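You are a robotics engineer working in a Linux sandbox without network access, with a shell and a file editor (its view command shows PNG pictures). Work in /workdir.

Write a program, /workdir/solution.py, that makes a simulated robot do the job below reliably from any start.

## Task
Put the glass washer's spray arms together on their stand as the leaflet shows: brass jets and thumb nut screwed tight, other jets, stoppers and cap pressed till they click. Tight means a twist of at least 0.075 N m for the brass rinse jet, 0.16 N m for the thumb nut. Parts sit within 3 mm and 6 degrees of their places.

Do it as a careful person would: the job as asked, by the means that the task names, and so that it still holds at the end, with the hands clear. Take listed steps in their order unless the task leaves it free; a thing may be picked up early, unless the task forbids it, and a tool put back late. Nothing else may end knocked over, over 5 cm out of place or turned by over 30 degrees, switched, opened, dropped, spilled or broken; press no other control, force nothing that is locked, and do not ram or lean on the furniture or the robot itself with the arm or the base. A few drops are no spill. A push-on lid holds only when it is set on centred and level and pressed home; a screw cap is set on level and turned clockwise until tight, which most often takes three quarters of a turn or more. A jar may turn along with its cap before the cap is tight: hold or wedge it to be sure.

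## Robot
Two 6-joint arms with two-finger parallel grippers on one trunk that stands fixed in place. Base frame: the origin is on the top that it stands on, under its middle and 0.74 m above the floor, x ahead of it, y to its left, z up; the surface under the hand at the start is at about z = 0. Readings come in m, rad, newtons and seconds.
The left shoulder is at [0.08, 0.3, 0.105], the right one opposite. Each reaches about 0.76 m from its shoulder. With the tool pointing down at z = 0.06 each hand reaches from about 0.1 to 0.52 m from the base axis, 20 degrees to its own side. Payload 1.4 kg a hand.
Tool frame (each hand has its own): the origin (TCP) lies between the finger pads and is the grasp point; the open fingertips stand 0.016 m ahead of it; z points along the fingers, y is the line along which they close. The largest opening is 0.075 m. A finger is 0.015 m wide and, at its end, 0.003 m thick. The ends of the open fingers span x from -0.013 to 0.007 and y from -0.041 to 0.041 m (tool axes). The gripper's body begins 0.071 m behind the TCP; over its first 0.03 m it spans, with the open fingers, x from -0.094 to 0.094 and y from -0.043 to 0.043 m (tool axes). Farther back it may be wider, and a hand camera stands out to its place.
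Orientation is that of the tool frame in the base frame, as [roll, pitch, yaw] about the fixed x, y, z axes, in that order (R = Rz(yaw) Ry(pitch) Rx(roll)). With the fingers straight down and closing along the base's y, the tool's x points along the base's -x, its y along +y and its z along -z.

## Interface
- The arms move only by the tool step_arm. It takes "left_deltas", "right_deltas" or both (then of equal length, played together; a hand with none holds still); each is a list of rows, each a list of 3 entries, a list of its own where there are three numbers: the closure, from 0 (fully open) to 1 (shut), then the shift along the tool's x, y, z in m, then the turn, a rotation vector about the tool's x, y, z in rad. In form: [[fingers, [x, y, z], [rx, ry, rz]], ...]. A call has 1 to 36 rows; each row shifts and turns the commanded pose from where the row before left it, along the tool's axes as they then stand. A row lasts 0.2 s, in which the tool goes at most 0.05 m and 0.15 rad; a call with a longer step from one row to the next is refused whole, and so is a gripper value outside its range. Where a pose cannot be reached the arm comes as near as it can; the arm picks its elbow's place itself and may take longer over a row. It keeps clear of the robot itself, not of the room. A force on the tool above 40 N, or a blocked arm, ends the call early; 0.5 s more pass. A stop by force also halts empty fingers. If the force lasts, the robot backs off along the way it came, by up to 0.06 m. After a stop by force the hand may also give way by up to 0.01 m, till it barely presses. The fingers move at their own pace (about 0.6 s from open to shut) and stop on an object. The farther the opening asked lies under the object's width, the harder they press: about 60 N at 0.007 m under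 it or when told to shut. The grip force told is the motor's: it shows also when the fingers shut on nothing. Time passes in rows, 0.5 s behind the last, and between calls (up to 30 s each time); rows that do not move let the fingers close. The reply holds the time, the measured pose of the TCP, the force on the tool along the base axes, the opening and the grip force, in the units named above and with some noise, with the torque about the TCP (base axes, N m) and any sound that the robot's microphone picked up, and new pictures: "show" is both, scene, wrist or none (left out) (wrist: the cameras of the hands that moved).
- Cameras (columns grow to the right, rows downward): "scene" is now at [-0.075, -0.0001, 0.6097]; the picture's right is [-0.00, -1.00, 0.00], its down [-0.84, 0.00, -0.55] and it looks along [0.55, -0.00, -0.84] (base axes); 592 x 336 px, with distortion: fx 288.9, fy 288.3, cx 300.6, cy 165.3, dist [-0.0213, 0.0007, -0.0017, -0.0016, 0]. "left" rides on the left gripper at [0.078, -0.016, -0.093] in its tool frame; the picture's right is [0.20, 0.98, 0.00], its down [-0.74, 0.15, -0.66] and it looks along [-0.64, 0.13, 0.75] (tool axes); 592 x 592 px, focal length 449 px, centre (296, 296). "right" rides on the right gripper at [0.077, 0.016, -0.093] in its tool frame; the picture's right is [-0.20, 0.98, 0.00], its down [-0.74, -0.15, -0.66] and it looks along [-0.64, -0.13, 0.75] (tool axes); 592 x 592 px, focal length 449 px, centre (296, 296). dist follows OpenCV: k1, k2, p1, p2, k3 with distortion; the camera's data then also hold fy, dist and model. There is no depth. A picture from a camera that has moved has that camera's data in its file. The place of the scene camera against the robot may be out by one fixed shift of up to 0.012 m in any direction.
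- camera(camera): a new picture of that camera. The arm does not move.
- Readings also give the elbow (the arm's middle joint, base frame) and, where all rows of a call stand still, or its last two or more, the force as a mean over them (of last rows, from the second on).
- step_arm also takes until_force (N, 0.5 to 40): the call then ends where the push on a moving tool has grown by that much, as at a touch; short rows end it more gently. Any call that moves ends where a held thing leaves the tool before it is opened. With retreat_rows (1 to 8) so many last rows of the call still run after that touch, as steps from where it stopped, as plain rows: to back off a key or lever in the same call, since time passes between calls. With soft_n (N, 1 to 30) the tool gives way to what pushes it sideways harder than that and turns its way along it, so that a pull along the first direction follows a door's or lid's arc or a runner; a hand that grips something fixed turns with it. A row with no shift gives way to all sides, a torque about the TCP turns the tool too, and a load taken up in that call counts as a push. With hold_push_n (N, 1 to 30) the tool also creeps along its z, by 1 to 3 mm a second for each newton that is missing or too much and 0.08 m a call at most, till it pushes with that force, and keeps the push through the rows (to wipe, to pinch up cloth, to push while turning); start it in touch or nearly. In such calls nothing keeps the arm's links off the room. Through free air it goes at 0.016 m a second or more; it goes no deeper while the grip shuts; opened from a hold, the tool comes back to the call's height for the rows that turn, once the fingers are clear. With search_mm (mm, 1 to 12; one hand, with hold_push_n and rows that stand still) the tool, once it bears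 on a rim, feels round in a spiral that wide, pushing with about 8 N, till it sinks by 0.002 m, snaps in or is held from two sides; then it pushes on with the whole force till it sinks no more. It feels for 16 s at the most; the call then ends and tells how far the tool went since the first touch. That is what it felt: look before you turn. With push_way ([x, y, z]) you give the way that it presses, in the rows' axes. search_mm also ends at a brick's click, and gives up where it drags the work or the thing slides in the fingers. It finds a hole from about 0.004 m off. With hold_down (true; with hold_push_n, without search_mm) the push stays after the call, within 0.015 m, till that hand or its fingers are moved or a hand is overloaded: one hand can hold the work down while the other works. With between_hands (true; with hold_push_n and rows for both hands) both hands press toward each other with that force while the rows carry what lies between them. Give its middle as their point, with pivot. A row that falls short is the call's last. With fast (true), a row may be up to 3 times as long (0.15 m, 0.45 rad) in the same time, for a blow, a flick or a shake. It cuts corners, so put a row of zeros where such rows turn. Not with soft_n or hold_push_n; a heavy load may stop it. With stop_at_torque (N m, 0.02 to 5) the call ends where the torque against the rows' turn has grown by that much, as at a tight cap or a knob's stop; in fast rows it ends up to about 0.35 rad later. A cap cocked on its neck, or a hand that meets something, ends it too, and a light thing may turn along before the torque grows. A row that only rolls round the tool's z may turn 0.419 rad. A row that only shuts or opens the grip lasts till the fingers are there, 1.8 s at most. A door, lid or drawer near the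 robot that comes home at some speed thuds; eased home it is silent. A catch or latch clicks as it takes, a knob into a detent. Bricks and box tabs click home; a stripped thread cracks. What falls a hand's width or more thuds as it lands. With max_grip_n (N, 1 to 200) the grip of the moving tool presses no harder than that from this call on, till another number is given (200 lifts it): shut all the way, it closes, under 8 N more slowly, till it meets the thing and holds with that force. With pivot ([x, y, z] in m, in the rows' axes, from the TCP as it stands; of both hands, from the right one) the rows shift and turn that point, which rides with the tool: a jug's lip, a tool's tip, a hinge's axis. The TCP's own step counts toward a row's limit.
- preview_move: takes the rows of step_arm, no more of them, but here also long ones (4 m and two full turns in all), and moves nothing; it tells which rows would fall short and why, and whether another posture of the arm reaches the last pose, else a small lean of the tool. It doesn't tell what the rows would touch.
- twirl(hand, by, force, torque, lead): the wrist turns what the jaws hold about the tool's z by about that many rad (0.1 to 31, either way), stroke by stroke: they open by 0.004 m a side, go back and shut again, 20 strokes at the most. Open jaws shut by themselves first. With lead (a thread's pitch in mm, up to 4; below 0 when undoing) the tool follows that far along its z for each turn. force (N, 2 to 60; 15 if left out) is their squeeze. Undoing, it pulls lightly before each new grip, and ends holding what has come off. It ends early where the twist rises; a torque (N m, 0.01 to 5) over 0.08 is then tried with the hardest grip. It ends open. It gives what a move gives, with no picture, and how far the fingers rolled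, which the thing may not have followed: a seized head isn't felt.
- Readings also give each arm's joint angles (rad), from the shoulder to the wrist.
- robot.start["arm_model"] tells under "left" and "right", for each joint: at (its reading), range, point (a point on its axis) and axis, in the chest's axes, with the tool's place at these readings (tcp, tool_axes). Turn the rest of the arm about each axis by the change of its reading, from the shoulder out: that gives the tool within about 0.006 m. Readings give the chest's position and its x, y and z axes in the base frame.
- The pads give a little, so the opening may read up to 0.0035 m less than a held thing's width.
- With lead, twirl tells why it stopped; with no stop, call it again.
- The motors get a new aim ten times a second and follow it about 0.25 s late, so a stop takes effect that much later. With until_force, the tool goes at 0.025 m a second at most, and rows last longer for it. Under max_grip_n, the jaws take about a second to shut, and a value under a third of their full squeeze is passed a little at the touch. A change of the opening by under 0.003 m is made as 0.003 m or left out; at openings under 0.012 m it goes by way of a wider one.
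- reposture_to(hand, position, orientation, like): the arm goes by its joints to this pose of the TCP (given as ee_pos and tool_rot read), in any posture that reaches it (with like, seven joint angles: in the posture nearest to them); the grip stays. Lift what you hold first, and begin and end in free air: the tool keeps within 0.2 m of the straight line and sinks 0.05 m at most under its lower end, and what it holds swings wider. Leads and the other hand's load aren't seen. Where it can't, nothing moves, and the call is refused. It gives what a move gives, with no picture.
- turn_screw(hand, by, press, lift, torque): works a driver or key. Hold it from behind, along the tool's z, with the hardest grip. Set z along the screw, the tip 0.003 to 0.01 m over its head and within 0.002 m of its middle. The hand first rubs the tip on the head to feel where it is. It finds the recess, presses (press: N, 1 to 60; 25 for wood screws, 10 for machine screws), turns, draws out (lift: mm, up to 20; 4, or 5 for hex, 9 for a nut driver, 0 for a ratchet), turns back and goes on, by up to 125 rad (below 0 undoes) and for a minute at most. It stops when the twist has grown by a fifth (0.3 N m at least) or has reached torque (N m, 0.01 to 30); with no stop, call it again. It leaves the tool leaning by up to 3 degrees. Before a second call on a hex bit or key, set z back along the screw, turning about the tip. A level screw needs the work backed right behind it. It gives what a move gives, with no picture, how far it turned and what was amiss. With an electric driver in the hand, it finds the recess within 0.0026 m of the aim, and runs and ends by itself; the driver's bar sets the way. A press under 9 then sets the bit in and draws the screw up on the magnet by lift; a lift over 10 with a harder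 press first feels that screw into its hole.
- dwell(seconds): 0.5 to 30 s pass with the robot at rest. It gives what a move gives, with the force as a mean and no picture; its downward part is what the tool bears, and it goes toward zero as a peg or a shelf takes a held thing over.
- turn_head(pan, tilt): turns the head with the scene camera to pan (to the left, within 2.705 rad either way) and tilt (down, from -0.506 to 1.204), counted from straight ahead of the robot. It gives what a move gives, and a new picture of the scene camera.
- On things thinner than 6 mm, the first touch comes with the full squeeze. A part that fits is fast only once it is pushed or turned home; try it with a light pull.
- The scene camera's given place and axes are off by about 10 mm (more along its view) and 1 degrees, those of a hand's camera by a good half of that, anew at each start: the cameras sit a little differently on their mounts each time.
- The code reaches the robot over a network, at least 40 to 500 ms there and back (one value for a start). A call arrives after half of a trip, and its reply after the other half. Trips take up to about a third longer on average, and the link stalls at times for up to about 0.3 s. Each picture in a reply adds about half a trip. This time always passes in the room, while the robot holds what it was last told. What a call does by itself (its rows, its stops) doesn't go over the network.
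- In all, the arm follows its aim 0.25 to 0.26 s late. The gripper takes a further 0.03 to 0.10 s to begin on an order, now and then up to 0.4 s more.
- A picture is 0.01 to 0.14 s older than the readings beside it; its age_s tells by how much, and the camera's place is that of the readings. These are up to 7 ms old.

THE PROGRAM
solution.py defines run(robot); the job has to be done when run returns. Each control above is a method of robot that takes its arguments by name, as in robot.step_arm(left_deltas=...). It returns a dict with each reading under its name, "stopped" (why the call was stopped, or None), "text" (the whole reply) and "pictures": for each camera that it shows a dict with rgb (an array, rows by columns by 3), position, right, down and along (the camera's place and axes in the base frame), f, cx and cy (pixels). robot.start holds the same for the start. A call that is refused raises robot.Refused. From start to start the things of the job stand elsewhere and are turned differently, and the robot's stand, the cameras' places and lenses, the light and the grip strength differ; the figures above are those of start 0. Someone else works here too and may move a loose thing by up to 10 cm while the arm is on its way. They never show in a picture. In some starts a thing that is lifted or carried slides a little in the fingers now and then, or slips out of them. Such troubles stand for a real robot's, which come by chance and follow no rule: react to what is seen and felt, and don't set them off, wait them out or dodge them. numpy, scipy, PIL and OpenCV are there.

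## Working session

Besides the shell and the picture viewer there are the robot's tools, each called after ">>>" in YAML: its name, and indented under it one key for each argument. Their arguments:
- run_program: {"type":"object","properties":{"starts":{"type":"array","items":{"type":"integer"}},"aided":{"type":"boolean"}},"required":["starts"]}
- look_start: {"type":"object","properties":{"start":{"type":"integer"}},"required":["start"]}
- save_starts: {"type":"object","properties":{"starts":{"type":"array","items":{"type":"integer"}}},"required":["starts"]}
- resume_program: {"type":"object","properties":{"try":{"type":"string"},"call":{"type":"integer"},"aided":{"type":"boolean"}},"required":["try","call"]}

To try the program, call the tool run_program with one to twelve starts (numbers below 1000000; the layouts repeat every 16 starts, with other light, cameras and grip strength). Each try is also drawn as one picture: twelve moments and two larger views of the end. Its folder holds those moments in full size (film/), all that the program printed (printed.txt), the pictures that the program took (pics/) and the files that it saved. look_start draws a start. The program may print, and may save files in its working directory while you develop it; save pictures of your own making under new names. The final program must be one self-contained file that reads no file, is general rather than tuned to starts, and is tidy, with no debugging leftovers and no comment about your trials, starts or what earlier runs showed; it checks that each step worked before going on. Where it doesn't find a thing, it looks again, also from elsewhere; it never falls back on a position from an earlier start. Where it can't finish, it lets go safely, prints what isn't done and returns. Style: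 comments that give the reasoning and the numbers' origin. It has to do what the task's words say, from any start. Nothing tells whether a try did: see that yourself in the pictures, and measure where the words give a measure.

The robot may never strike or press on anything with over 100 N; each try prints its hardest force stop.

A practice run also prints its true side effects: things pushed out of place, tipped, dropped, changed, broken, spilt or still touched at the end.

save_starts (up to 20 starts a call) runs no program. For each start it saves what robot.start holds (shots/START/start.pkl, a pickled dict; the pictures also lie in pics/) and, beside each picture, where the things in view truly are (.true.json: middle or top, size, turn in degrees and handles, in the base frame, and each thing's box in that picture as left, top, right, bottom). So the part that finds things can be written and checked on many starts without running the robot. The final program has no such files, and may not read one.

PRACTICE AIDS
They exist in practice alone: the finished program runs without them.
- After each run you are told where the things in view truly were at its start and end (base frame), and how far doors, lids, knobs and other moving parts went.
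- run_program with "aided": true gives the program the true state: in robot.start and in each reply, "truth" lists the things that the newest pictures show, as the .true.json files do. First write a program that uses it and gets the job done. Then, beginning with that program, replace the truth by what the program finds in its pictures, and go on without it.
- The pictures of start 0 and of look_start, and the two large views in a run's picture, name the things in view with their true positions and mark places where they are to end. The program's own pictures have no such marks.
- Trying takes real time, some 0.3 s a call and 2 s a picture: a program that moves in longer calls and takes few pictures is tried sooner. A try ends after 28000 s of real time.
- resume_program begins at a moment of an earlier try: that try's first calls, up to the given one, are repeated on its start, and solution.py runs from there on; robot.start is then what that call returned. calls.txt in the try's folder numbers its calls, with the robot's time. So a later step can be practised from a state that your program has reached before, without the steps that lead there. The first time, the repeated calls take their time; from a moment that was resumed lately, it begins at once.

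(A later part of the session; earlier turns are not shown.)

View /workdir/tmp/s0.png

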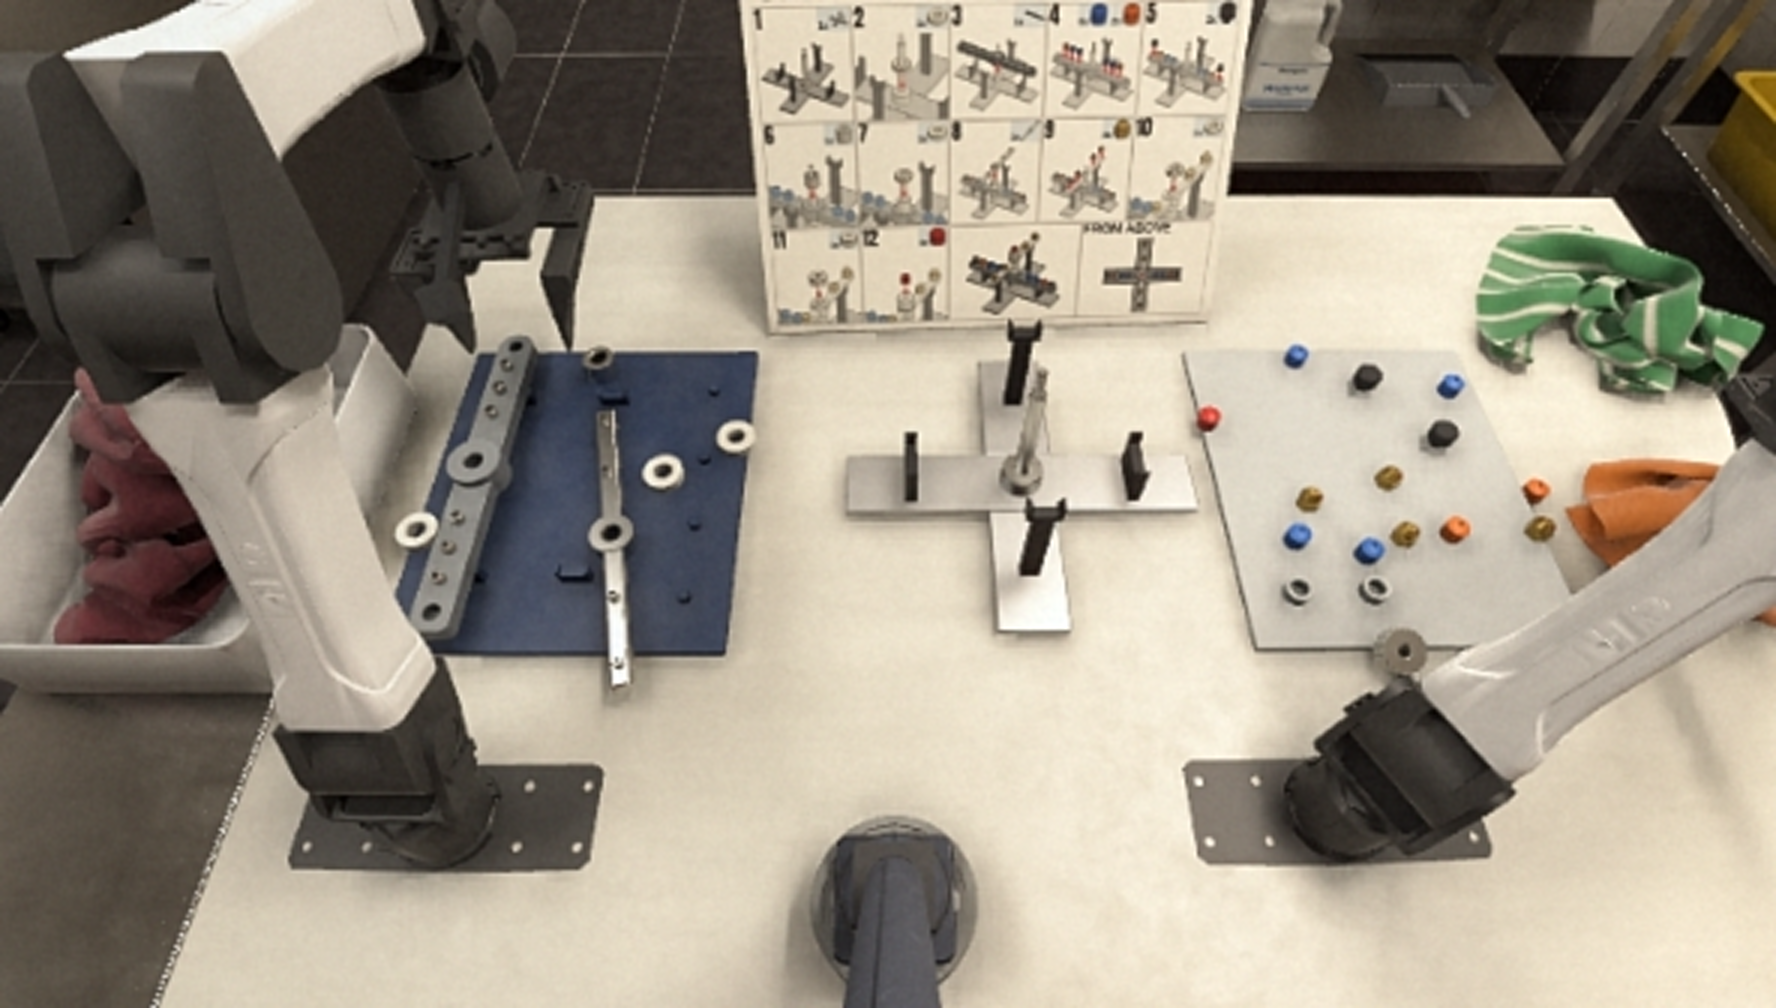

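View /workdir/tmp/m1.png

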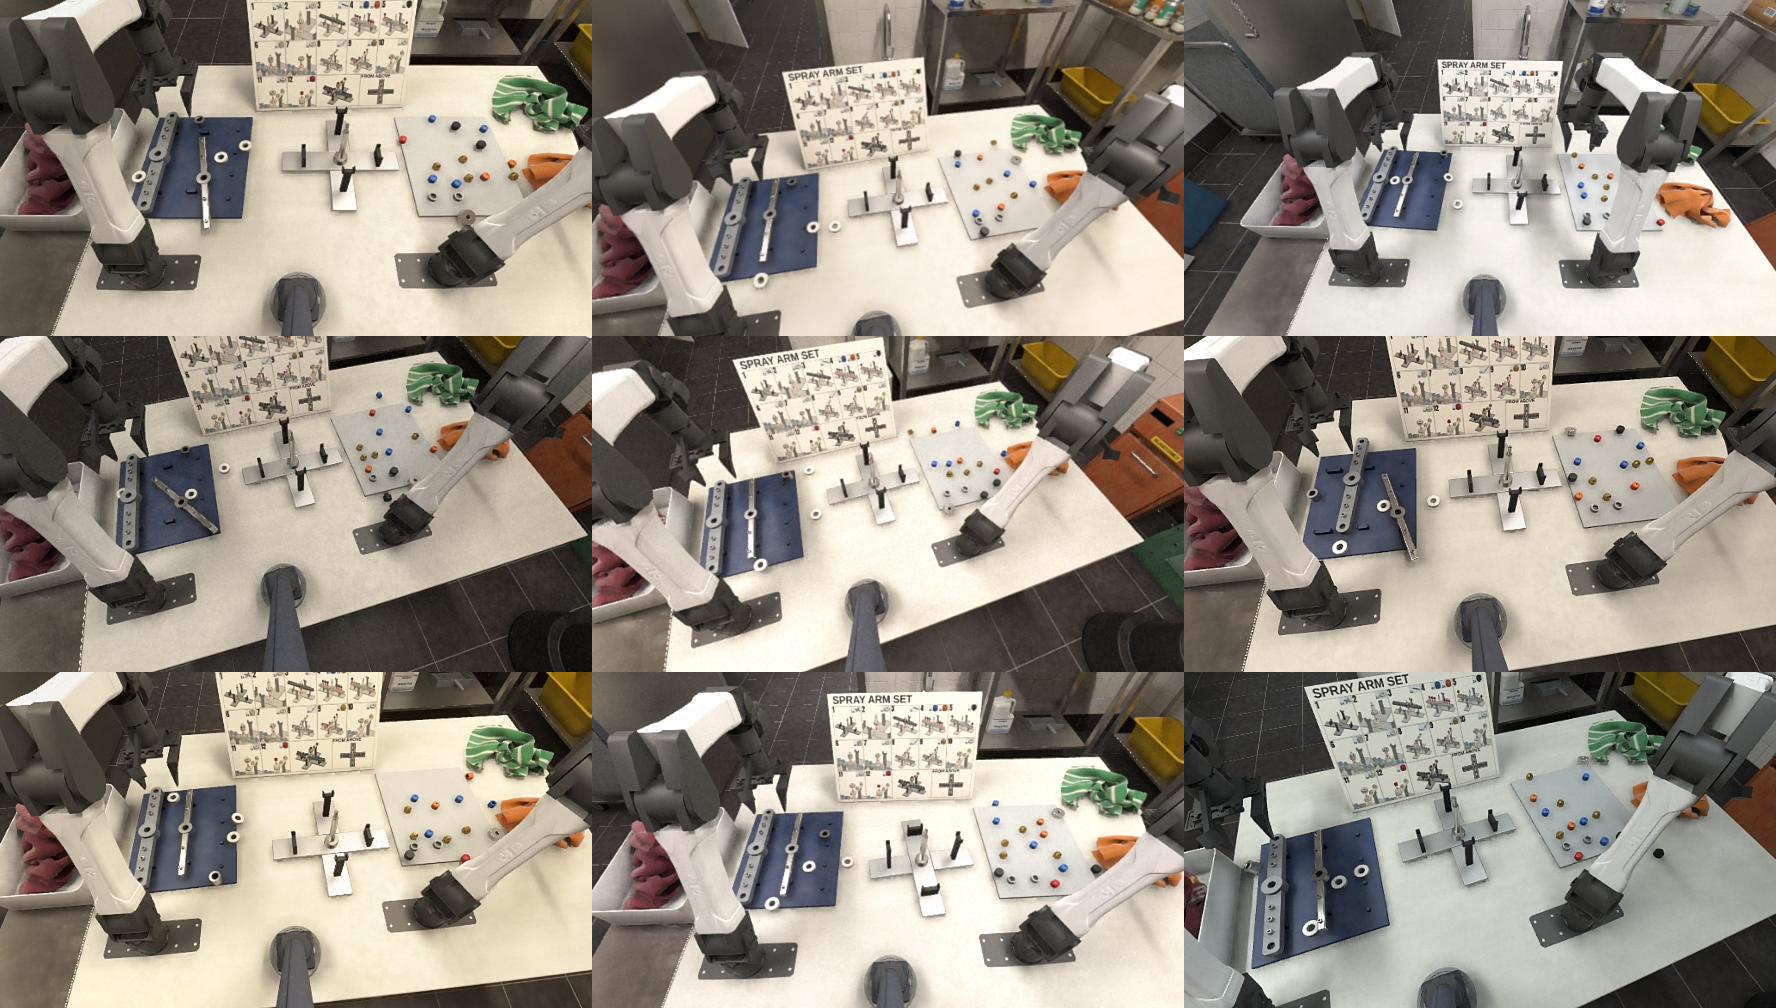

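View /workdir/tmp/m2.png

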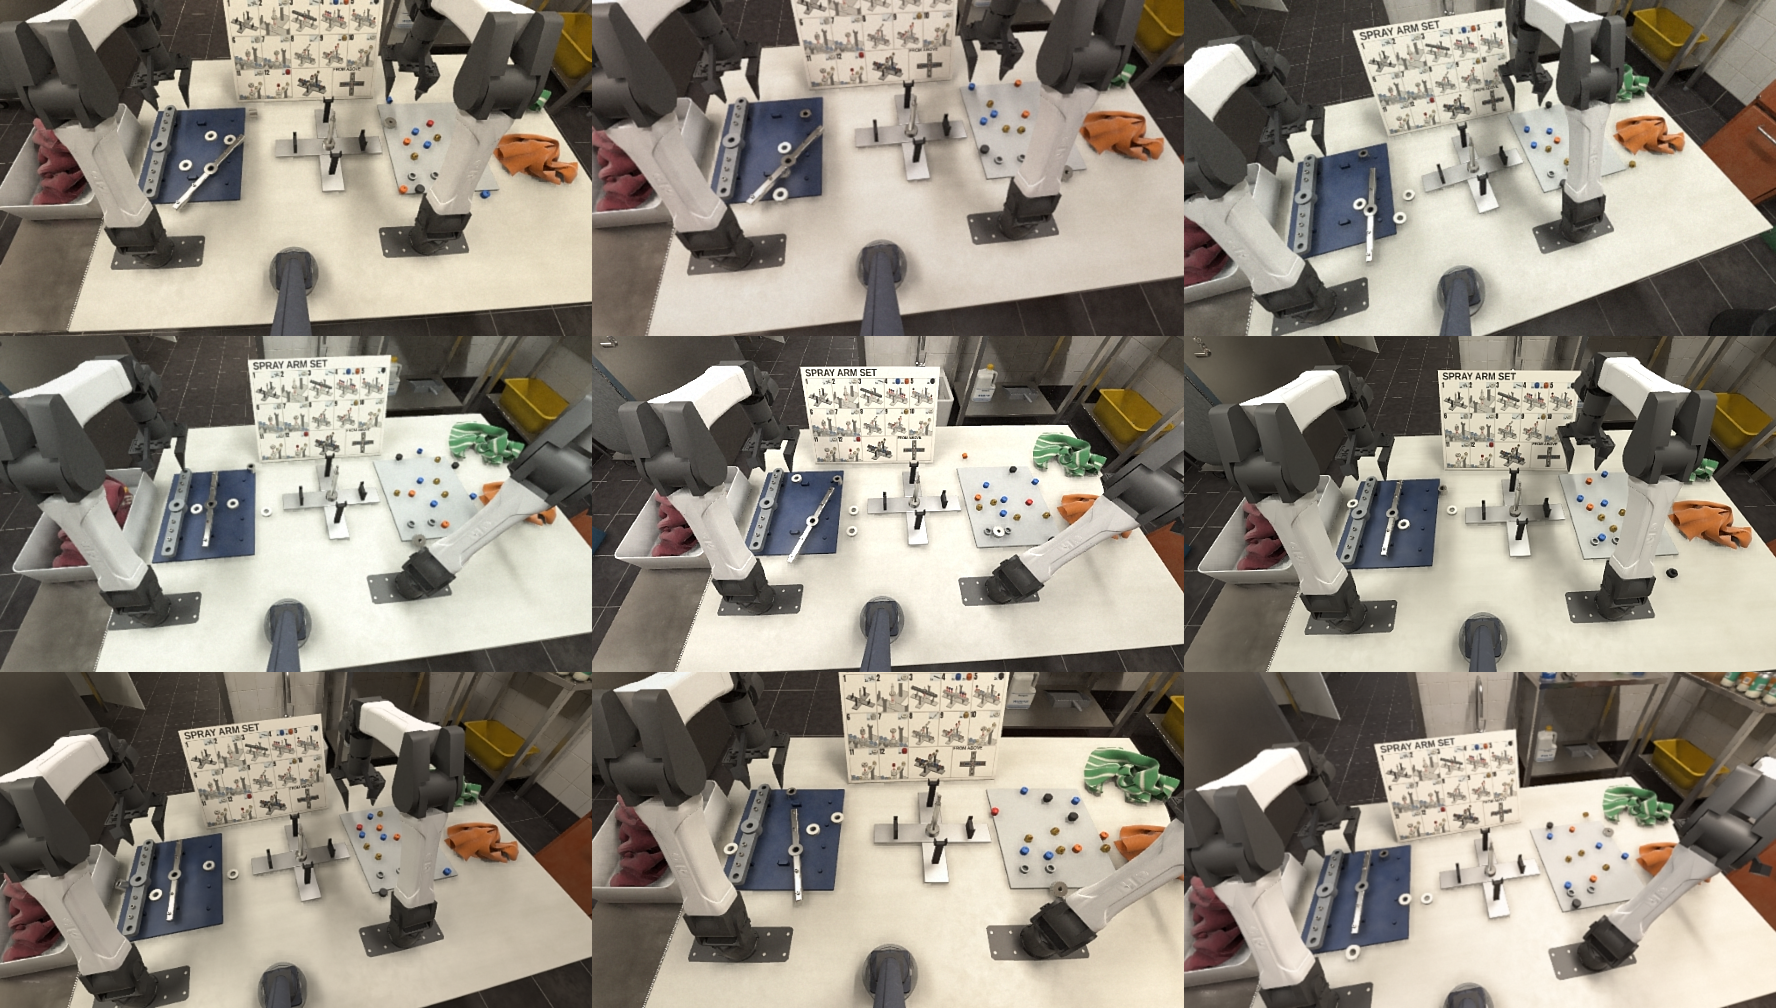

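```bash
cd /workdir; python3 -c "
import json,collections
D=collections.defaultdict(list)
for i in range(16):
    d=json.load(open(f'shots/{i}/pics/000_scene.true.json'))
    for t in d['things']:
        D[t['name']].append((i,t['centre'],t['size'],t['yaw'],t['tilt'],t['foot_top_z'],{k:v for k,v in t.items() if k not in ('name','centre','size','yaw','tilt','foot_top_z','box')}))
for k,v in D.items():
    print(k,len(v))
    for x in v: print('   ',*x)
"
```

```text
spray arm stand 16
    0 [0.325, -0.105, 0.074] [0.29, 0.27, 0.148] -90.0 0 [0.0, 0.148] {}
    1 [0.325, -0.105, 0.074] [0.29, 0.27, 0.148] -90.0 0 [0.0, 0.148] {}
    2 [0.328, -0.103, 0.074] [0.29, 0.27, 0.148] -91.0 0 [0.0, 0.148] {}
    3 [0.325, -0.105, 0.074] [0.29, 0.27, 0.148] -90.0 0 [0.0, 0.148] {}
    4 [0.325, -0.105, 0.074] [0.29, 0.27, 0.148] -90.0 0 [0.0, 0.148] {}
    5 [0.325, -0.105, 0.074] [0.29, 0.27, 0.148] -90.0 0 [0.0, 0.148] {}
    6 [0.25, -0.108, 0.074] [0.29, 0.27, 0.148] -89.0 0 [0.0, 0.148] {}
    7 [0.284, -0.091, 0.074] [0.29, 0.27, 0.148] 6.0 0 [0.0, 0.148] {}
    8 [0.34, -0.123, 0.074] [0.29, 0.27, 0.148] 90.0 0 [0.0, 0.148] {}
    9 [0.325, -0.105, 0.074] [0.29, 0.27, 0.148] -90.0 0 [0.0, 0.148] {}
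    10 [0.325, -0.105, 0.074] [0.29, 0.27, 0.148] -90.0 0 [0.0, 0.148] {}
    11 [0.302, -0.106, 0.074] [0.29, 0.27, 0.148] -87.0 0 [0.0, 0.148] {}
    12 [0.333, -0.152, 0.074] [0.29, 0.27, 0.148] -90.0 0 [0.0, 0.148] {}
    13 [0.325, -0.105, 0.074] [0.29, 0.27, 0.148] -90.0 0 [0.0, 0.148] {}
    14 [0.325, -0.105, 0.074] [0.29, 0.27, 0.148] -90.0 0 [0.0, 0.148] {}
    15 [0.325, -0.105, 0.074] [0.29, 0.27, 0.148] -90.0 0 [0.0, 0.148] {}
bearing ring 48
    0 [0.277, 0.379, 0.013] [0.032, 0.032, 0.009] -76.0 0 [0.008, 0.017] {}
    0 [0.333, 0.191, 0.013] [0.032, 0.032, 0.009] 28.0 0 [0.008, 0.017] {}
    0 [0.369, 0.134, 0.013] [0.032, 0.032, 0.009] 164.0 0 [0.008, 0.017] {}
    1 [0.163, 0.251, 0.009] [0.032, 0.032, 0.009] -49.0 17 [-0.002, 0.02] {}
    1 [0.278, 0.134, 0.013] [0.032, 0.032, 0.009] 36.0 0 [0.008, 0.017] {}
    1 [0.275, 0.078, 0.005] [0.032, 0.032, 0.009] -161.0 0 [0.0, 0.009] {}
    2 [0.342, 0.301, 0.013] [0.032, 0.032, 0.009] 89.0 0 [0.008, 0.017] {}
    2 [0.357, 0.125, 0.011] [0.032, 0.032, 0.009] -169.0 26 [-0.002, 0.024] {}
    2 [0.26, 0.085, 0.005] [0.032, 0.032, 0.009] -83.0 0 [0.0, 0.009] {}
    3 [0.357, 0.368, 0.013] [0.032, 0.032, 0.009] -112.0 0 [0.008, 0.017] {}
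    3 [0.303, 0.186, 0.013] [0.032, 0.032, 0.009] -114.0 0 [0.008, 0.017] {}
    3 [0.37, 0.089, 0.005] [0.032, 0.032, 0.009] -126.0 0 [0.0, 0.009] {}
    4 [0.169, 0.237, 0.013] [0.032, 0.032, 0.009] -79.0 0 [0.008, 0.017] {}
    4 [0.445, 0.079, 0.005] [0.032, 0.032, 0.009] 20.0 0 [0.0, 0.009] {}
    4 [0.277, 0.082, 0.005] [0.032, 0.032, 0.009] 18.0 0 [0.0, 0.009] {}
    5 [0.194, 0.293, 0.013] [0.032, 0.032, 0.009] 86.0 0 [0.008, 0.017] {}
    5 [0.294, 0.082, 0.005] [0.032, 0.032, 0.009] 35.0 0 [0.0, 0.009] {}
    5 [0.29, 0.201, 0.013] [0.032, 0.032, 0.009] -29.0 0 [0.008, 0.017] {}
    6 [0.432, 0.304, 0.013] [0.032, 0.032, 0.009] -147.0 0 [0.008, 0.017] {}
    6 [0.289, 0.134, 0.013] [0.032, 0.032, 0.009] 22.0 0 [0.008, 0.017] {}
    6 [0.347, 0.126, 0.011] [0.032, 0.032, 0.009] -31.0 25 [-0.003, 0.024] {}
    7 [0.182, 0.272, 0.013] [0.032, 0.032, 0.009] -41.0 0 [0.008, 0.017] {}
    7 [0.295, 0.102, 0.005] [0.032, 0.032, 0.009] -98.0 0 [0.0, 0.009] {}
    7 [0.28, 0.199, 0.013] [0.032, 0.032, 0.009] -154.0 0 [0.008, 0.017] {}
    8 [0.216, 0.222, 0.013] [0.032, 0.032, 0.009] 75.0 0 [0.008, 0.017] {}
    8 [0.315, 0.112, 0.013] [0.032, 0.032, 0.009] 163.0 0 [0.008, 0.017] {}
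    8 [0.303, 0.162, 0.013] [0.032, 0.032, 0.009] -98.0 0 [0.008, 0.017] {}
    9 [0.277, 0.271, 0.013] [0.032, 0.032, 0.009] -27.0 0 [0.008, 0.017] {}
    9 [0.369, 0.218, 0.013] [0.032, 0.032, 0.009] 170.0 0 [0.008, 0.017] {}
    9 [0.353, 0.164, 0.013] [0.032, 0.032, 0.009] -89.0 0 [0.008, 0.017] {}
    10 [0.182, 0.216, 0.013] [0.032, 0.032, 0.009] 174.0 0 [0.008, 0.017] {}
    10 [0.24, 0.215, 0.013] [0.032, 0.032, 0.009] 99.0 0 [0.008, 0.017] {}
    10 [0.308, 0.216, 0.013] [0.032, 0.032, 0.009] 148.0 0 [0.008, 0.017] {}
    11 [0.211, 0.111, 0.009] [0.032, 0.032, 0.009] -17.0 16 [-0.001, 0.019] {}
    11 [0.278, 0.207, 0.013] [0.032, 0.032, 0.009] -12.0 0 [0.008, 0.017] {}
    11 [0.273, 0.082, 0.005] [0.032, 0.032, 0.009] -127.0 0 [0.0, 0.009] {}
    12 [0.326, 0.24, 0.013] [0.032, 0.032, 0.009] 44.0 0 [0.008, 0.017] {}
    12 [0.335, 0.138, 0.013] [0.032, 0.032, 0.009] -70.0 0 [0.008, 0.017] {}
    12 [0.304, 0.042, 0.005] [0.032, 0.032, 0.009] -132.0 0 [0.0, 0.009] {}
    13 [0.439, 0.278, 0.013] [0.032, 0.032, 0.009] -172.0 0 [0.008, 0.017] {}
    13 [0.24, 0.084, 0.005] [0.032, 0.032, 0.009] -106.0 0 [0.0, 0.009] {}
    13 [0.311, 0.083, 0.005] [0.032, 0.032, 0.009] 44.0 0 [0.0, 0.009] {}
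    14 [0.378, 0.38, 0.013] [0.032, 0.032, 0.009] -76.0 0 [0.008, 0.017] {}
    14 [0.298, 0.214, 0.013] [0.032, 0.032, 0.009] -73.0 0 [0.008, 0.017] {}
    14 [0.347, 0.08, 0.005] [0.032, 0.032, 0.009] 16.0 0 [0.0, 0.009] {}
    15 [0.285, 0.297, 0.013] [0.032, 0.032, 0.009] 90.0 0 [0.008, 0.017] {}
    15 [0.312, 0.095, 0.005] [0.032, 0.032, 0.009] -5.0 0 [0.0, 0.009] {}
    15 [0.35, 0.16, 0.013] [0.032, 0.032, 0.009] -90.0 0 [0.008, 0.017] {}
spacer sleeve 16
    0 [0.447, 0.262, 0.019] [0.027, 0.027, 0.022] -85.0 0 [0.008, 0.03] {}
    1 [0.434, 0.199, 0.019] [0.027, 0.027, 0.022] -104.0 0 [0.008, 0.03] {}
    2 [0.456, 0.149, 0.019] [0.027, 0.027, 0.022] 3.0 0 [0.008, 0.03] {}
    3 [0.45, 0.187, 0.019] [0.027, 0.027, 0.022] -8.0 0 [0.008, 0.03] {}
    4 [0.433, 0.145, 0.019] [0.027, 0.027, 0.022] -38.0 0 [0.008, 0.03] {}
    5 [0.339, 0.372, 0.019] [0.027, 0.027, 0.022] 8.0 0 [0.008, 0.03] {}
    6 [0.18, 0.17, 0.019] [0.027, 0.027, 0.022] 21.0 0 [0.008, 0.03] {}
    7 [0.375, 0.166, 0.019] [0.027, 0.027, 0.022] -96.0 0 [0.008, 0.03] {}
    8 [0.406, 0.344, 0.016] [0.027, 0.027, 0.022] 103.0 28 [-0.001, 0.033] {}
    9 [0.45, 0.104, 0.013] [0.027, 0.027, 0.022] 6.0 90 [-0.006, 0.032] {}
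    10 [0.401, 0.165, 0.019] [0.027, 0.027, 0.022] 20.0 0 [0.008, 0.03] {}
    11 [0.434, 0.188, 0.019] [0.027, 0.027, 0.022] -155.0 0 [0.008, 0.03] {}
    12 [0.465, 0.086, 0.019] [0.027, 0.027, 0.022] 27.0 0 [0.008, 0.03] {}
    13 [0.421, 0.139, 0.019] [0.027, 0.027, 0.022] 180.0 0 [0.008, 0.03] {}
    14 [0.421, 0.111, 0.011] [0.027, 0.027, 0.022] -172.0 0 [0.0, 0.022] {}
    15 [0.334, 0.393, 0.016] [0.027, 0.027, 0.022] 5.0 29 [-0.001, 0.033] {}
wash arm 16
    0 [0.325, 0.335, 0.032] [0.29, 0.042, 0.027] 0.0 0 [0.018, 0.045] {}
    1 [0.325, 0.335, 0.032] [0.29, 0.042, 0.027] 0.0 0 [0.018, 0.045] {}
    2 [0.336, 0.341, 0.032] [0.29, 0.042, 0.027] -3.0 0 [0.018, 0.045] {}
    3 [0.325, 0.335, 0.032] [0.29, 0.042, 0.027] 0.0 0 [0.018, 0.045] {}
    4 [0.317, 0.339, 0.032] [0.29, 0.042, 0.027] -1.0 0 [0.018, 0.045] {}
    5 [0.37, 0.279, 0.022] [0.29, 0.042, 0.027] 176.0 0 [0.008, 0.035] {}
    6 [0.312, 0.34, 0.032] [0.29, 0.042, 0.027] 2.0 0 [0.018, 0.045] {}
    7 [0.325, 0.335, 0.032] [0.29, 0.042, 0.027] 0.0 0 [0.018, 0.045] {}
    8 [0.325, 0.285, 0.032] [0.29, 0.042, 0.027] 0.0 0 [0.018, 0.045] {}
    9 [0.326, 0.338, 0.032] [0.29, 0.042, 0.027] 1.0 0 [0.018, 0.045] {}
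    10 [0.325, 0.335, 0.032] [0.29, 0.042, 0.027] 0.0 0 [0.018, 0.045] {}
    11 [0.325, 0.335, 0.032] [0.29, 0.042, 0.027] 0.0 0 [0.018, 0.045] {}
    12 [0.325, 0.285, 0.032] [0.29, 0.042, 0.027] 0.0 0 [0.018, 0.045] {}
    13 [0.325, 0.335, 0.032] [0.29, 0.042, 0.027] 0.0 0 [0.018, 0.045] {}
    14 [0.325, 0.335, 0.032] [0.29, 0.042, 0.027] 0.0 0 [0.018, 0.045] {}
    15 [0.325, 0.335, 0.032] [0.29, 0.042, 0.027] 0.0 0 [0.018, 0.045] {}
rinse arm 16
    0 [0.268, 0.22, 0.021] [0.034, 0.256, 0.025] 103.0 0 [0.008, 0.033] {}
    1 [0.325, 0.245, 0.031] [0.034, 0.256, 0.025] -90.0 0 [0.018, 0.043] {}
    2 [0.331, 0.251, 0.031] [0.034, 0.256, 0.025] -93.0 0 [0.018, 0.043] {}
    3 [0.278, 0.209, 0.023] [0.034, 0.256, 0.025] -53.0 2 [0.006, 0.04] {}
    4 [0.315, 0.249, 0.031] [0.034, 0.256, 0.025] -91.0 0 [0.018, 0.043] {}
    5 [0.261, 0.164, 0.024] [0.034, 0.256, 0.025] -72.0 11 [0.004, 0.043] {}
    6 [0.315, 0.25, 0.031] [0.034, 0.256, 0.025] -88.0 0 [0.018, 0.043] {}
    7 [0.325, 0.245, 0.031] [0.034, 0.256, 0.025] -90.0 0 [0.018, 0.043] {}
    8 [0.325, 0.195, 0.031] [0.034, 0.256, 0.025] -90.0 0 [0.018, 0.043] {}
    9 [0.259, 0.202, 0.021] [0.034, 0.256, 0.025] 54.0 0 [0.008, 0.033] {}
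    10 [0.259, 0.198, 0.029] [0.034, 0.256, 0.025] 54.0 5 [0.006, 0.052] {}
    11 [0.248, 0.177, 0.021] [0.034, 0.256, 0.025] 84.0 2 [0.004, 0.039] {}
    12 [0.325, 0.195, 0.031] [0.034, 0.256, 0.025] -90.0 0 [0.018, 0.043] {}
    13 [0.267, 0.197, 0.022] [0.034, 0.256, 0.025] 69.0 2 [0.005, 0.04] {}
    14 [0.325, 0.245, 0.031] [0.034, 0.256, 0.025] -90.0 0 [0.018, 0.043] {}
    15 [0.325, 0.245, 0.031] [0.034, 0.256, 0.025] -90.0 0 [0.018, 0.043] {}
drive jet 31
    0 [0.314, -0.539, 0.009] [0.018, 0.018, 0.017] 84.0 0 [0.0, 0.017] {}
    0 [0.272, -0.451, 0.017] [0.018, 0.018, 0.017] -96.0 0 [0.008, 0.025] {}
    1 [0.443, -0.408, 0.017] [0.018, 0.018, 0.017] 12.0 0 [0.008, 0.025] {}
    1 [0.25, -0.39, 0.017] [0.018, 0.018, 0.017] 109.0 0 [0.008, 0.025] {}
    2 [0.408, -0.341, 0.017] [0.018, 0.018, 0.017] 53.0 0 [0.008, 0.025] {}
    2 [0.365, -0.43, 0.017] [0.018, 0.018, 0.017] -90.0 0 [0.008, 0.025] {}
    3 [0.264, -0.525, 0.017] [0.018, 0.018, 0.017] -55.0 0 [0.008, 0.025] {}
    3 [0.25, -0.308, 0.017] [0.018, 0.018, 0.017] 10.0 0 [0.008, 0.025] {}
    4 [0.496, -0.381, 0.009] [0.018, 0.018, 0.017] 78.0 90 [-0.004, 0.021] {}
    4 [0.331, -0.404, 0.017] [0.018, 0.018, 0.017] -50.0 0 [0.008, 0.025] {}
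    5 [0.257, -0.279, 0.017] [0.018, 0.018, 0.017] -115.0 0 [0.008, 0.025] {}
    5 [0.269, -0.435, 0.017] [0.018, 0.018, 0.017] 122.0 0 [0.008, 0.025] {}
    6 [0.436, -0.544, 0.009] [0.018, 0.018, 0.017] -179.0 90 [-0.002, 0.02] {}
    6 [0.337, -0.403, 0.017] [0.018, 0.018, 0.017] -151.0 0 [0.008, 0.025] {}
    7 [0.4, -0.45, 0.017] [0.018, 0.018, 0.017] 125.0 0 [0.008, 0.025] {}
    7 [0.355, -0.443, 0.017] [0.018, 0.018, 0.017] 60.0 0 [0.008, 0.025] {}
    8 [0.389, -0.352, 0.017] [0.018, 0.018, 0.017] -61.0 0 [0.008, 0.025] {}
    8 [0.27, -0.402, 0.017] [0.018, 0.018, 0.017] 66.0 0 [0.008, 0.025] {}
    9 [0.183, -0.277, 0.017] [0.018, 0.018, 0.017] 14.0 0 [0.008, 0.025] {}
    9 [0.327, -0.322, 0.017] [0.018, 0.018, 0.017] -90.0 0 [0.008, 0.025] {}
    10 [0.464, -0.441, 0.017] [0.018, 0.018, 0.017] 107.0 0 [0.008, 0.025] {}
    10 [0.35, -0.424, 0.017] [0.018, 0.018, 0.017] 61.0 0 [0.008, 0.025] {}
    11 [0.324, -0.377, 0.017] [0.018, 0.018, 0.017] 5.0 0 [0.008, 0.025] {}
    12 [0.208, -0.453, 0.017] [0.018, 0.018, 0.017] 23.0 0 [0.008, 0.025] {}
    12 [0.322, -0.398, 0.017] [0.018, 0.018, 0.017] 42.0 0 [0.008, 0.025] {}
    13 [0.528, -0.311, 0.009] [0.018, 0.018, 0.017] 92.0 90 [-0.004, 0.022] {}
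    13 [0.339, -0.31, 0.017] [0.018, 0.018, 0.017] 114.0 0 [0.008, 0.025] {}
    14 [0.433, -0.358, 0.017] [0.018, 0.018, 0.017] 37.0 0 [0.008, 0.025] {}
    14 [0.332, -0.33, 0.017] [0.018, 0.018, 0.017] 169.0 0 [0.008, 0.025] {}
    15 [0.381, -0.375, 0.017] [0.018, 0.018, 0.017] -159.0 0 [0.008, 0.025] {}
    15 [0.334, -0.413, 0.017] [0.018, 0.018, 0.017] -4.0 0 [0.008, 0.025] {}
wash jet 60
    0 [0.423, -0.502, 0.017] [0.018, 0.018, 0.017] 110.0 0 [0.008, 0.025] {}
    0 [0.459, -0.37, 0.017] [0.018, 0.018, 0.017] -27.0 0 [0.008, 0.025] {}
    0 [0.253, -0.375, 0.017] [0.018, 0.018, 0.017] 70.0 0 [0.008, 0.025] {}
    0 [0.267, -0.321, 0.017] [0.018, 0.018, 0.017] 116.0 0 [0.008, 0.025] {}
    1 [0.309, -0.525, 0.017] [0.018, 0.018, 0.017] 160.0 0 [0.008, 0.025] {}
    1 [0.426, -0.323, 0.017] [0.018, 0.018, 0.017] -42.0 0 [0.008, 0.025] {}
    1 [0.361, -0.464, 0.017] [0.018, 0.018, 0.017] -43.0 0 [0.008, 0.025] {}
    1 [0.243, -0.31, 0.017] [0.018, 0.018, 0.017] -74.0 0 [0.008, 0.025] {}
    2 [0.289, -0.318, 0.017] [0.018, 0.018, 0.017] -17.0 0 [0.008, 0.025] {}
    2 [0.328, -0.318, 0.017] [0.018, 0.018, 0.017] 109.0 0 [0.008, 0.025] {}
    3 [0.526, -0.465, 0.009] [0.018, 0.018, 0.017] -88.0 90 [-0.001, 0.019] {}
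    3 [0.434, -0.526, 0.017] [0.018, 0.018, 0.017] 121.0 0 [0.008, 0.025] {}
    3 [0.369, -0.394, 0.017] [0.018, 0.018, 0.017] -7.0 0 [0.008, 0.025] {}
    3 [0.291, -0.39, 0.017] [0.018, 0.018, 0.017] 87.0 0 [0.008, 0.025] {}
    4 [0.318, -0.569, 0.009] [0.018, 0.018, 0.017] 155.0 180 [0.0, 0.017] {}
    4 [0.502, -0.481, 0.009] [0.018, 0.018, 0.017] 93.0 180 [0.0, 0.017] {}
    4 [0.343, -0.316, 0.017] [0.018, 0.018, 0.017] 159.0 0 [0.008, 0.025] {}
    4 [0.33, -0.363, 0.017] [0.018, 0.018, 0.017] 112.0 0 [0.008, 0.025] {}
    5 [0.399, -0.508, 0.017] [0.018, 0.018, 0.017] -137.0 0 [0.008, 0.025] {}
    5 [0.365, -0.31, 0.017] [0.018, 0.018, 0.017] -90.0 0 [0.008, 0.025] {}
    5 [0.34, -0.434, 0.017] [0.018, 0.018, 0.017] -2.0 0 [0.008, 0.025] {}
    6 [0.352, -0.475, 0.017] [0.018, 0.018, 0.017] -42.0 0 [0.008, 0.025] {}
    6 [0.33, -0.564, 0.009] [0.018, 0.018, 0.017] -166.0 180 [0.0, 0.017] {}
    6 [0.366, -0.354, 0.017] [0.018, 0.018, 0.017] 3.0 0 [0.008, 0.025] {}
    6 [0.252, -0.357, 0.017] [0.018, 0.018, 0.017] 9.0 0 [0.008, 0.025] {}
    7 [0.409, -0.322, 0.017] [0.018, 0.018, 0.017] 46.0 0 [0.008, 0.025] {}
    7 [0.485, -0.343, 0.009] [0.018, 0.018, 0.017] 126.0 0 [0.0, 0.017] {}
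    7 [0.245, -0.453, 0.017] [0.018, 0.018, 0.017] -21.0 0 [0.008, 0.025] {}
    7 [0.32, -0.401, 0.017] [0.018, 0.018, 0.017] -177.0 0 [0.008, 0.025] {}
    8 [0.415, -0.534, 0.017] [0.018, 0.018, 0.017] -44.0 0 [0.008, 0.025] {}
    8 [0.201, -0.455, 0.017] [0.018, 0.018, 0.017] -85.0 0 [0.008, 0.025] {}
    8 [0.333, -0.36, 0.017] [0.018, 0.018, 0.017] -54.0 0 [0.008, 0.025] {}
    8 [0.273, -0.44, 0.017] [0.018, 0.018, 0.017] 179.0 0 [0.008, 0.025] {}
    9 [0.49, -0.31, 0.009] [0.018, 0.018, 0.017] 99.0 90 [-0.002, 0.02] {}
    9 [0.163, -0.485, 0.009] [0.018, 0.018, 0.017] 0.0 0 [0.0, 0.017] {}
    9 [0.36, -0.355, 0.017] [0.018, 0.018, 0.017] 105.0 0 [0.008, 0.025] {}
    9 [0.314, -0.376, 0.017] [0.018, 0.018, 0.017] -34.0 0 [0.008, 0.025] {}
    10 [0.464, -0.302, 0.017] [0.018, 0.018, 0.017] -87.0 0 [0.008, 0.025] {}
    10 [0.339, -0.303, 0.017] [0.018, 0.018, 0.017] 92.0 0 [0.008, 0.025] {}
    10 [0.36, -0.338, 0.017] [0.018, 0.018, 0.017] -130.0 0 [0.008, 0.025] {}
    11 [0.421, -0.48, 0.017] [0.018, 0.018, 0.017] -11.0 0 [0.008, 0.025] {}
    11 [0.392, -0.305, 0.017] [0.018, 0.018, 0.017] 133.0 0 [0.008, 0.025] {}
    11 [0.328, -0.302, 0.017] [0.018, 0.018, 0.017] -159.0 0 [0.008, 0.025] {}
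    11 [0.365, -0.37, 0.017] [0.018, 0.018, 0.017] -90.0 0 [0.008, 0.025] {}
    12 [0.299, -0.59, 0.009] [0.018, 0.018, 0.017] 125.0 0 [0.0, 0.017] {}
    12 [0.503, -0.497, 0.009] [0.018, 0.018, 0.017] 43.0 180 [0.0, 0.017] {}
    12 [0.369, -0.443, 0.017] [0.018, 0.018, 0.017] -70.0 0 [0.008, 0.025] {}
    12 [0.279, -0.45, 0.017] [0.018, 0.018, 0.017] 56.0 0 [0.008, 0.025] {}
    13 [0.396, -0.522, 0.017] [0.018, 0.018, 0.017] 28.0 0 [0.008, 0.025] {}
    13 [0.388, -0.35, 0.017] [0.018, 0.018, 0.017] -108.0 0 [0.008, 0.025] {}
    13 [0.328, -0.392, 0.017] [0.018, 0.018, 0.017] 82.0 0 [0.008, 0.025] {}
    13 [0.278, -0.374, 0.017] [0.018, 0.018, 0.017] -132.0 0 [0.008, 0.025] {}
    14 [0.461, -0.419, 0.017] [0.018, 0.018, 0.017] 173.0 0 [0.008, 0.025] {}
    14 [0.23, -0.332, 0.017] [0.018, 0.018, 0.017] 66.0 0 [0.008, 0.025] {}
    14 [0.365, -0.31, 0.017] [0.018, 0.018, 0.017] -90.0 0 [0.008, 0.025] {}
    14 [0.344, -0.378, 0.017] [0.018, 0.018, 0.017] -165.0 0 [0.008, 0.025] {}
    15 [0.435, -0.365, 0.017] [0.018, 0.018, 0.017] 92.0 0 [0.008, 0.025] {}
    15 [0.188, -0.497, 0.017] [0.018, 0.018, 0.017] 133.0 0 [0.008, 0.025] {}
    15 [0.365, -0.31, 0.017] [0.018, 0.018, 0.017] -90.0 0 [0.008, 0.025] {}
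    15 [0.343, -0.372, 0.017] [0.018, 0.018, 0.017] 43.0 0 [0.008, 0.025] {}
end stopper 25
    0 [0.364, -0.47, 0.019] [0.022, 0.021, 0.022] -178.0 0 [0.008, 0.03] {}
    0 [0.428, -0.424, 0.019] [0.022, 0.021, 0.022] 156.0 0 [0.008, 0.03] {}
    1 [0.185, -0.308, 0.019] [0.022, 0.021, 0.022] -105.0 0 [0.008, 0.03] {}
    1 [0.468, -0.337, 0.019] [0.022, 0.021, 0.022] -32.0 0 [0.008, 0.03] {}
    2 [0.197, -0.299, 0.019] [0.022, 0.021, 0.022] 9.0 0 [0.008, 0.03] {}
    3 [0.155, -0.325, 0.011] [0.022, 0.021, 0.022] 80.0 90 [-0.004, 0.025] {}
    3 [0.22, -0.37, 0.021] [0.022, 0.021, 0.022] -90.0 0 [0.01, 0.032] {}
    4 [0.211, -0.471, 0.019] [0.022, 0.021, 0.022] -118.0 0 [0.008, 0.03] {}
    4 [0.182, -0.41, 0.019] [0.022, 0.021, 0.022] 36.0 0 [0.008, 0.03] {}
    5 [0.461, -0.469, 0.019] [0.022, 0.021, 0.022] 166.0 0 [0.008, 0.03] {}
    5 [0.311, -0.278, 0.019] [0.022, 0.021, 0.022] -28.0 0 [0.008, 0.03] {}
    6 [0.194, -0.287, 0.019] [0.022, 0.021, 0.022] -41.0 0 [0.008, 0.03] {}
    7 [0.237, -0.28, 0.019] [0.022, 0.021, 0.022] -157.0 0 [0.008, 0.03] {}
    7 [0.238, -0.538, 0.011] [0.022, 0.021, 0.022] -137.0 0 [0.0, 0.022] {}
    8 [0.128, -0.568, 0.011] [0.022, 0.021, 0.022] -63.0 180 [0.0, 0.022] {}
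    8 [0.196, -0.498, 0.019] [0.022, 0.021, 0.022] -131.0 0 [0.008, 0.03] {}
    9 [0.179, -0.315, 0.019] [0.022, 0.021, 0.022] -24.0 0 [0.008, 0.03] {}
    10 [0.249, -0.279, 0.019] [0.022, 0.021, 0.022] 16.0 0 [0.008, 0.03] {}
    11 [0.178, -0.326, 0.019] [0.022, 0.021, 0.022] -74.0 0 [0.008, 0.03] {}
    11 [0.468, -0.413, 0.019] [0.022, 0.021, 0.022] -85.0 0 [0.008, 0.03] {}
    12 [0.47, -0.406, 0.019] [0.022, 0.021, 0.022] 166.0 0 [0.008, 0.03] {}
    12 [0.423, -0.589, 0.011] [0.022, 0.021, 0.022] 158.0 0 [0.0, 0.022] {}
    13 [0.447, -0.459, 0.019] [0.022, 0.021, 0.022] -61.0 0 [0.008, 0.03] {}
    14 [0.125, -0.484, 0.011] [0.022, 0.021, 0.022] 39.0 180 [0.0, 0.022] {}
    15 [0.167, -0.295, 0.011] [0.022, 0.021, 0.022] -44.0 0 [0.0, 0.022] {}
brass rinse jet 28
    0 [0.269, -0.41, 0.017] [0.017, 0.02, 0.018] -9.0 0 [0.008, 0.026] {}
    1 [0.329, -0.348, 0.017] [0.017, 0.02, 0.018] -40.0 0 [0.008, 0.026] {}
    2 [0.364, -0.377, 0.017] [0.017, 0.02, 0.018] 71.0 0 [0.008, 0.026] {}
    2 [0.278, -0.381, 0.017] [0.017, 0.02, 0.018] -31.0 0 [0.008, 0.026] {}
    2 [0.322, -0.403, 0.017] [0.017, 0.02, 0.018] -98.0 0 [0.008, 0.026] {}
    2 [0.461, -0.329, 0.017] [0.017, 0.02, 0.018] 83.0 0 [0.008, 0.026] {}
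    3 [0.292, -0.31, 0.017] [0.017, 0.02, 0.018] -90.0 0 [0.008, 0.026] {}
    4 [0.28, -0.404, 0.017] [0.017, 0.02, 0.018] -27.0 0 [0.008, 0.026] {}
    5 [0.299, -0.331, 0.017] [0.017, 0.02, 0.018] -90.0 0 [0.008, 0.026] {}
    5 [0.247, -0.351, 0.017] [0.017, 0.02, 0.018] 174.0 0 [0.008, 0.026] {}
    6 [0.331, -0.325, 0.017] [0.017, 0.02, 0.018] -170.0 0 [0.008, 0.026] {}
    6 [0.254, -0.457, 0.017] [0.017, 0.02, 0.018] -110.0 0 [0.008, 0.026] {}
    7 [0.292, -0.31, 0.017] [0.017, 0.02, 0.018] -90.0 0 [0.008, 0.026] {}
    8 [0.349, -0.414, 0.017] [0.017, 0.02, 0.018] 3.0 0 [0.008, 0.026] {}
    9 [0.279, -0.331, 0.017] [0.017, 0.02, 0.018] -42.0 0 [0.008, 0.026] {}
    9 [0.337, -0.412, 0.017] [0.017, 0.02, 0.018] -118.0 0 [0.008, 0.026] {}
    10 [0.31, -0.357, 0.017] [0.017, 0.02, 0.018] 106.0 0 [0.008, 0.026] {}
    10 [0.302, -0.396, 0.017] [0.017, 0.02, 0.018] -33.0 0 [0.008, 0.026] {}
    10 [0.397, -0.338, 0.017] [0.017, 0.02, 0.018] 173.0 0 [0.008, 0.026] {}
    11 [0.244, -0.371, 0.017] [0.017, 0.02, 0.018] -120.0 0 [0.008, 0.026] {}
    11 [0.302, -0.338, 0.017] [0.017, 0.02, 0.018] 178.0 0 [0.008, 0.026] {}
    12 [0.31, -0.5, 0.017] [0.017, 0.02, 0.018] 46.0 0 [0.008, 0.026] {}
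    13 [0.303, -0.306, 0.017] [0.017, 0.02, 0.018] -166.0 0 [0.008, 0.026] {}
    13 [0.32, -0.356, 0.017] [0.017, 0.02, 0.018] -113.0 0 [0.008, 0.026] {}
    14 [0.257, -0.375, 0.017] [0.017, 0.02, 0.018] -155.0 0 [0.008, 0.026] {}
    14 [0.295, -0.353, 0.017] [0.017, 0.02, 0.018] -158.0 0 [0.008, 0.026] {}
    15 [0.32, -0.308, 0.017] [0.017, 0.02, 0.018] -10.0 0 [0.008, 0.026] {}
    15 [0.278, -0.328, 0.017] [0.017, 0.02, 0.018] 178.0 0 [0.008, 0.026] {}
```

```bash
cd /workdir
cat > solution.py <<'E'
import numpy as np, os, sys, pickle
from scipy.spatial.transform import Rotation as Rot
def pose(r,h):
    return np.array(r[h+'_ee_pos']), Rot.from_euler('xyz',r[h+'_tool_rot']).as_matrix()
DOWN=np.diag([-1.,1,-1])
def rows(p,R,p1,R1,g,step=0.04,rs=0.13):
    rv=Rot.from_matrix(R.T@R1).as_rotvec()
    n=int(max(1,np.ceil(np.linalg.norm(p1-p)/step),np.ceil(np.linalg.norm(rv)/rs)))
    out=[];Rc=R
    for i in range(n):
        out.append([g,list(Rc.T@(p1-p)/n),list(rv/n)])
        Rc=Rc@Rot.from_rotvec(rv/n).as_matrix()
    return out
def run(robot):
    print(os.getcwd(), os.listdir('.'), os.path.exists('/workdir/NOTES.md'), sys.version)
    print([a for a in dir(robot) if not a.startswith('__')])
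    st={'r':robot.start}
    cmd={h:pose(robot.start,h) for h in ('left','right')}
    def go(h,p1,R1,show='wrist',g=0):
        p1=np.array(p1,float)
        rr=rows(*cmd[h],p1,R1,g)
        r=robot.step_arm(**{h+'_deltas':rr+[[g,[0,0,0],[0,0,0]]]*2},show=show)
        cmd[h]=(p1,R1)
        p,R=pose(r,h)
        print(h,p1,'err',np.round((p-p1)*1000,1),np.round(np.degrees(Rot.from_matrix(R@R1.T).as_rotvec()),2),r['stopped'],r[h+'_wrist_force'],r[h+'_joint angles'])
        st['r']=r
        return r
    def ori(yaw,pitch):
        return Rot.from_euler('z',yaw,degrees=True).as_matrix()@Rot.from_euler('y',-pitch,degrees=True).as_matrix()@DOWN
    go('right',[0.3,-0.45,0.25],DOWN,None)
    r=go('right',[0.38,-0.15,0.27],ori(10,30))
    print(r['text'])
    for y in (-0.25,-0.16,-0.07,0.02):
        go('right',[0.49,y,0.26],ori(10,32))
    for y in (0.02,-0.07,-0.16,-0.25):
        go('right',[0.47,y,0.20],ori(10,25))
    go('right',[0.35,-0.35,0.25],ori(0,0))
    robot.turn_head(pan=-0.1,tilt=0.8)
E
```

```text
(no output)
```

```bash
cd /workdir; python3 -c "
import pickle,numpy as np
s=pickle.load(open('shots/0/start.pkl','rb'))
c=s['pictures']['scene']
def ray(u,v):
    d=np.array(c['along'])+np.array(c['right'])*(u-c['cx'])/c['f']+np.array(c['down'])*(v-c['cy'])/c['f']
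    return d
for u,v in [(770/3,333/3),(1205/3,325/3)]:
    d=ray(u,v);p=np.array(c['position']);print(p-d*p[2]/d[2])
"
```

```text
[0.5109368  0.12550675 0.        ]
[ 0.52091778 -0.29356983  0.        ]
```

>>> run_program:
  starts: [0]

```text
start 0: the program crashed; ended at 0 s after 1 calls; force stops 0; side effects: none; picture: runs/003_start0/film.png
truly, at the start (base frame, m): spray arm stand middle [0.325, -0.105, 0.074], turned -90.0 degrees; bearing ring middle [0.277, 0.379, 0.013], turned -76.0 degrees; bearing ring middle [0.333, 0.191, 0.013], turned 28.0 degrees; bearing ring middle [0.369, 0.134, 0.013], turned 164.0 degrees; spacer sleeve middle [0.447, 0.262, 0.019], turned -85.0 degrees; wash arm middle [0.325, 0.335, 0.032], turned 0.0 degrees; rinse arm middle [0.268, 0.22, 0.021], turned 103.0 degrees; drive jet middle [0.314, -0.539, 0.009], turned 84.0 degrees; wash jet middle [0.423, -0.502, 0.017], turned 110.0 degrees; wash jet middle [0.459, -0.37, 0.017], turned -27.0 degrees; wash jet middle [0.253, -0.375, 0.017], turned 70.0 degrees; wash jet middle [0.267, -0.321, 0.017], turned 116.0 degrees; drive jet middle [0.272, -0.451, 0.017], turned -96.0 degrees; end stopper middle [0.364, -0.47, 0.019], turned -178.0 degrees; end stopper middle [0.428, -0.424, 0.019], turned 156.0 degrees; brass rinse jet middle [0.269, -0.41, 0.017], turned -9.0 degrees
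truly, at the end (base frame, m): spray arm stand middle [0.325, -0.105, 0.074], turned -90.0 degrees; bearing ring middle [0.277, 0.379, 0.013], turned -76.0 degrees; bearing ring middle [0.333, 0.191, 0.013], turned 28.0 degrees; bearing ring middle [0.369, 0.134, 0.013], turned 164.0 degrees; spacer sleeve middle [0.447, 0.262, 0.019], turned -85.0 degrees; wash arm middle [0.325, 0.335, 0.032], turned 0.0 degrees; rinse arm middle [0.268, 0.22, 0.021], turned 103.0 degrees; drive jet middle [0.314, -0.539, 0.009], turned 84.0 degrees; wash jet middle [0.423, -0.502, 0.017], turned 110.0 degrees; wash jet middle [0.459, -0.37, 0.017], turned -27.0 degrees; wash jet middle [0.253, -0.375, 0.017], turned 70.0 degrees; wash jet middle [0.267, -0.321, 0.017], turned 116.0 degrees; drive jet middle [0.272, -0.451, 0.017], turned -96.0 degrees; end stopper middle [0.364, -0.47, 0.019], turned -178.0 degrees; end stopper middle [0.428, -0.424, 0.019], turned 156.0 degrees; brass rinse jet middle [0.269, -0.41, 0.017], turned -9.0 degrees
/workdir/runs/003_start0 ['.link', 'solution.py', 'printed.txt', 'pics'] True 3.13.15 (main, Aug  5 2026, 12:25:43) [GCC 15.3.0]
['Refused', '_answer', '_n', 'start']
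Traceback (most recent call last):
  File "solution.py", line 30, in run
    go('right',[0.3,-0.45,0.25],DOWN,None)
    ~~^^^^^^^^^^^^^^^^^^^^^^^^^^^^^^^^^^^^
  File "solution.py", line 22, in go
    r=robot.step_arm(**{h+'_deltas':rr+[[g,[0,0,0],[0,0,0]]]*2},show=show)
Refused: show must be both, scene, wrist or none
```

```bash
cd /workdir; sed -i "s/DOWN,None)/DOWN,'none')/" solution.py
```

```text
(no output)
```

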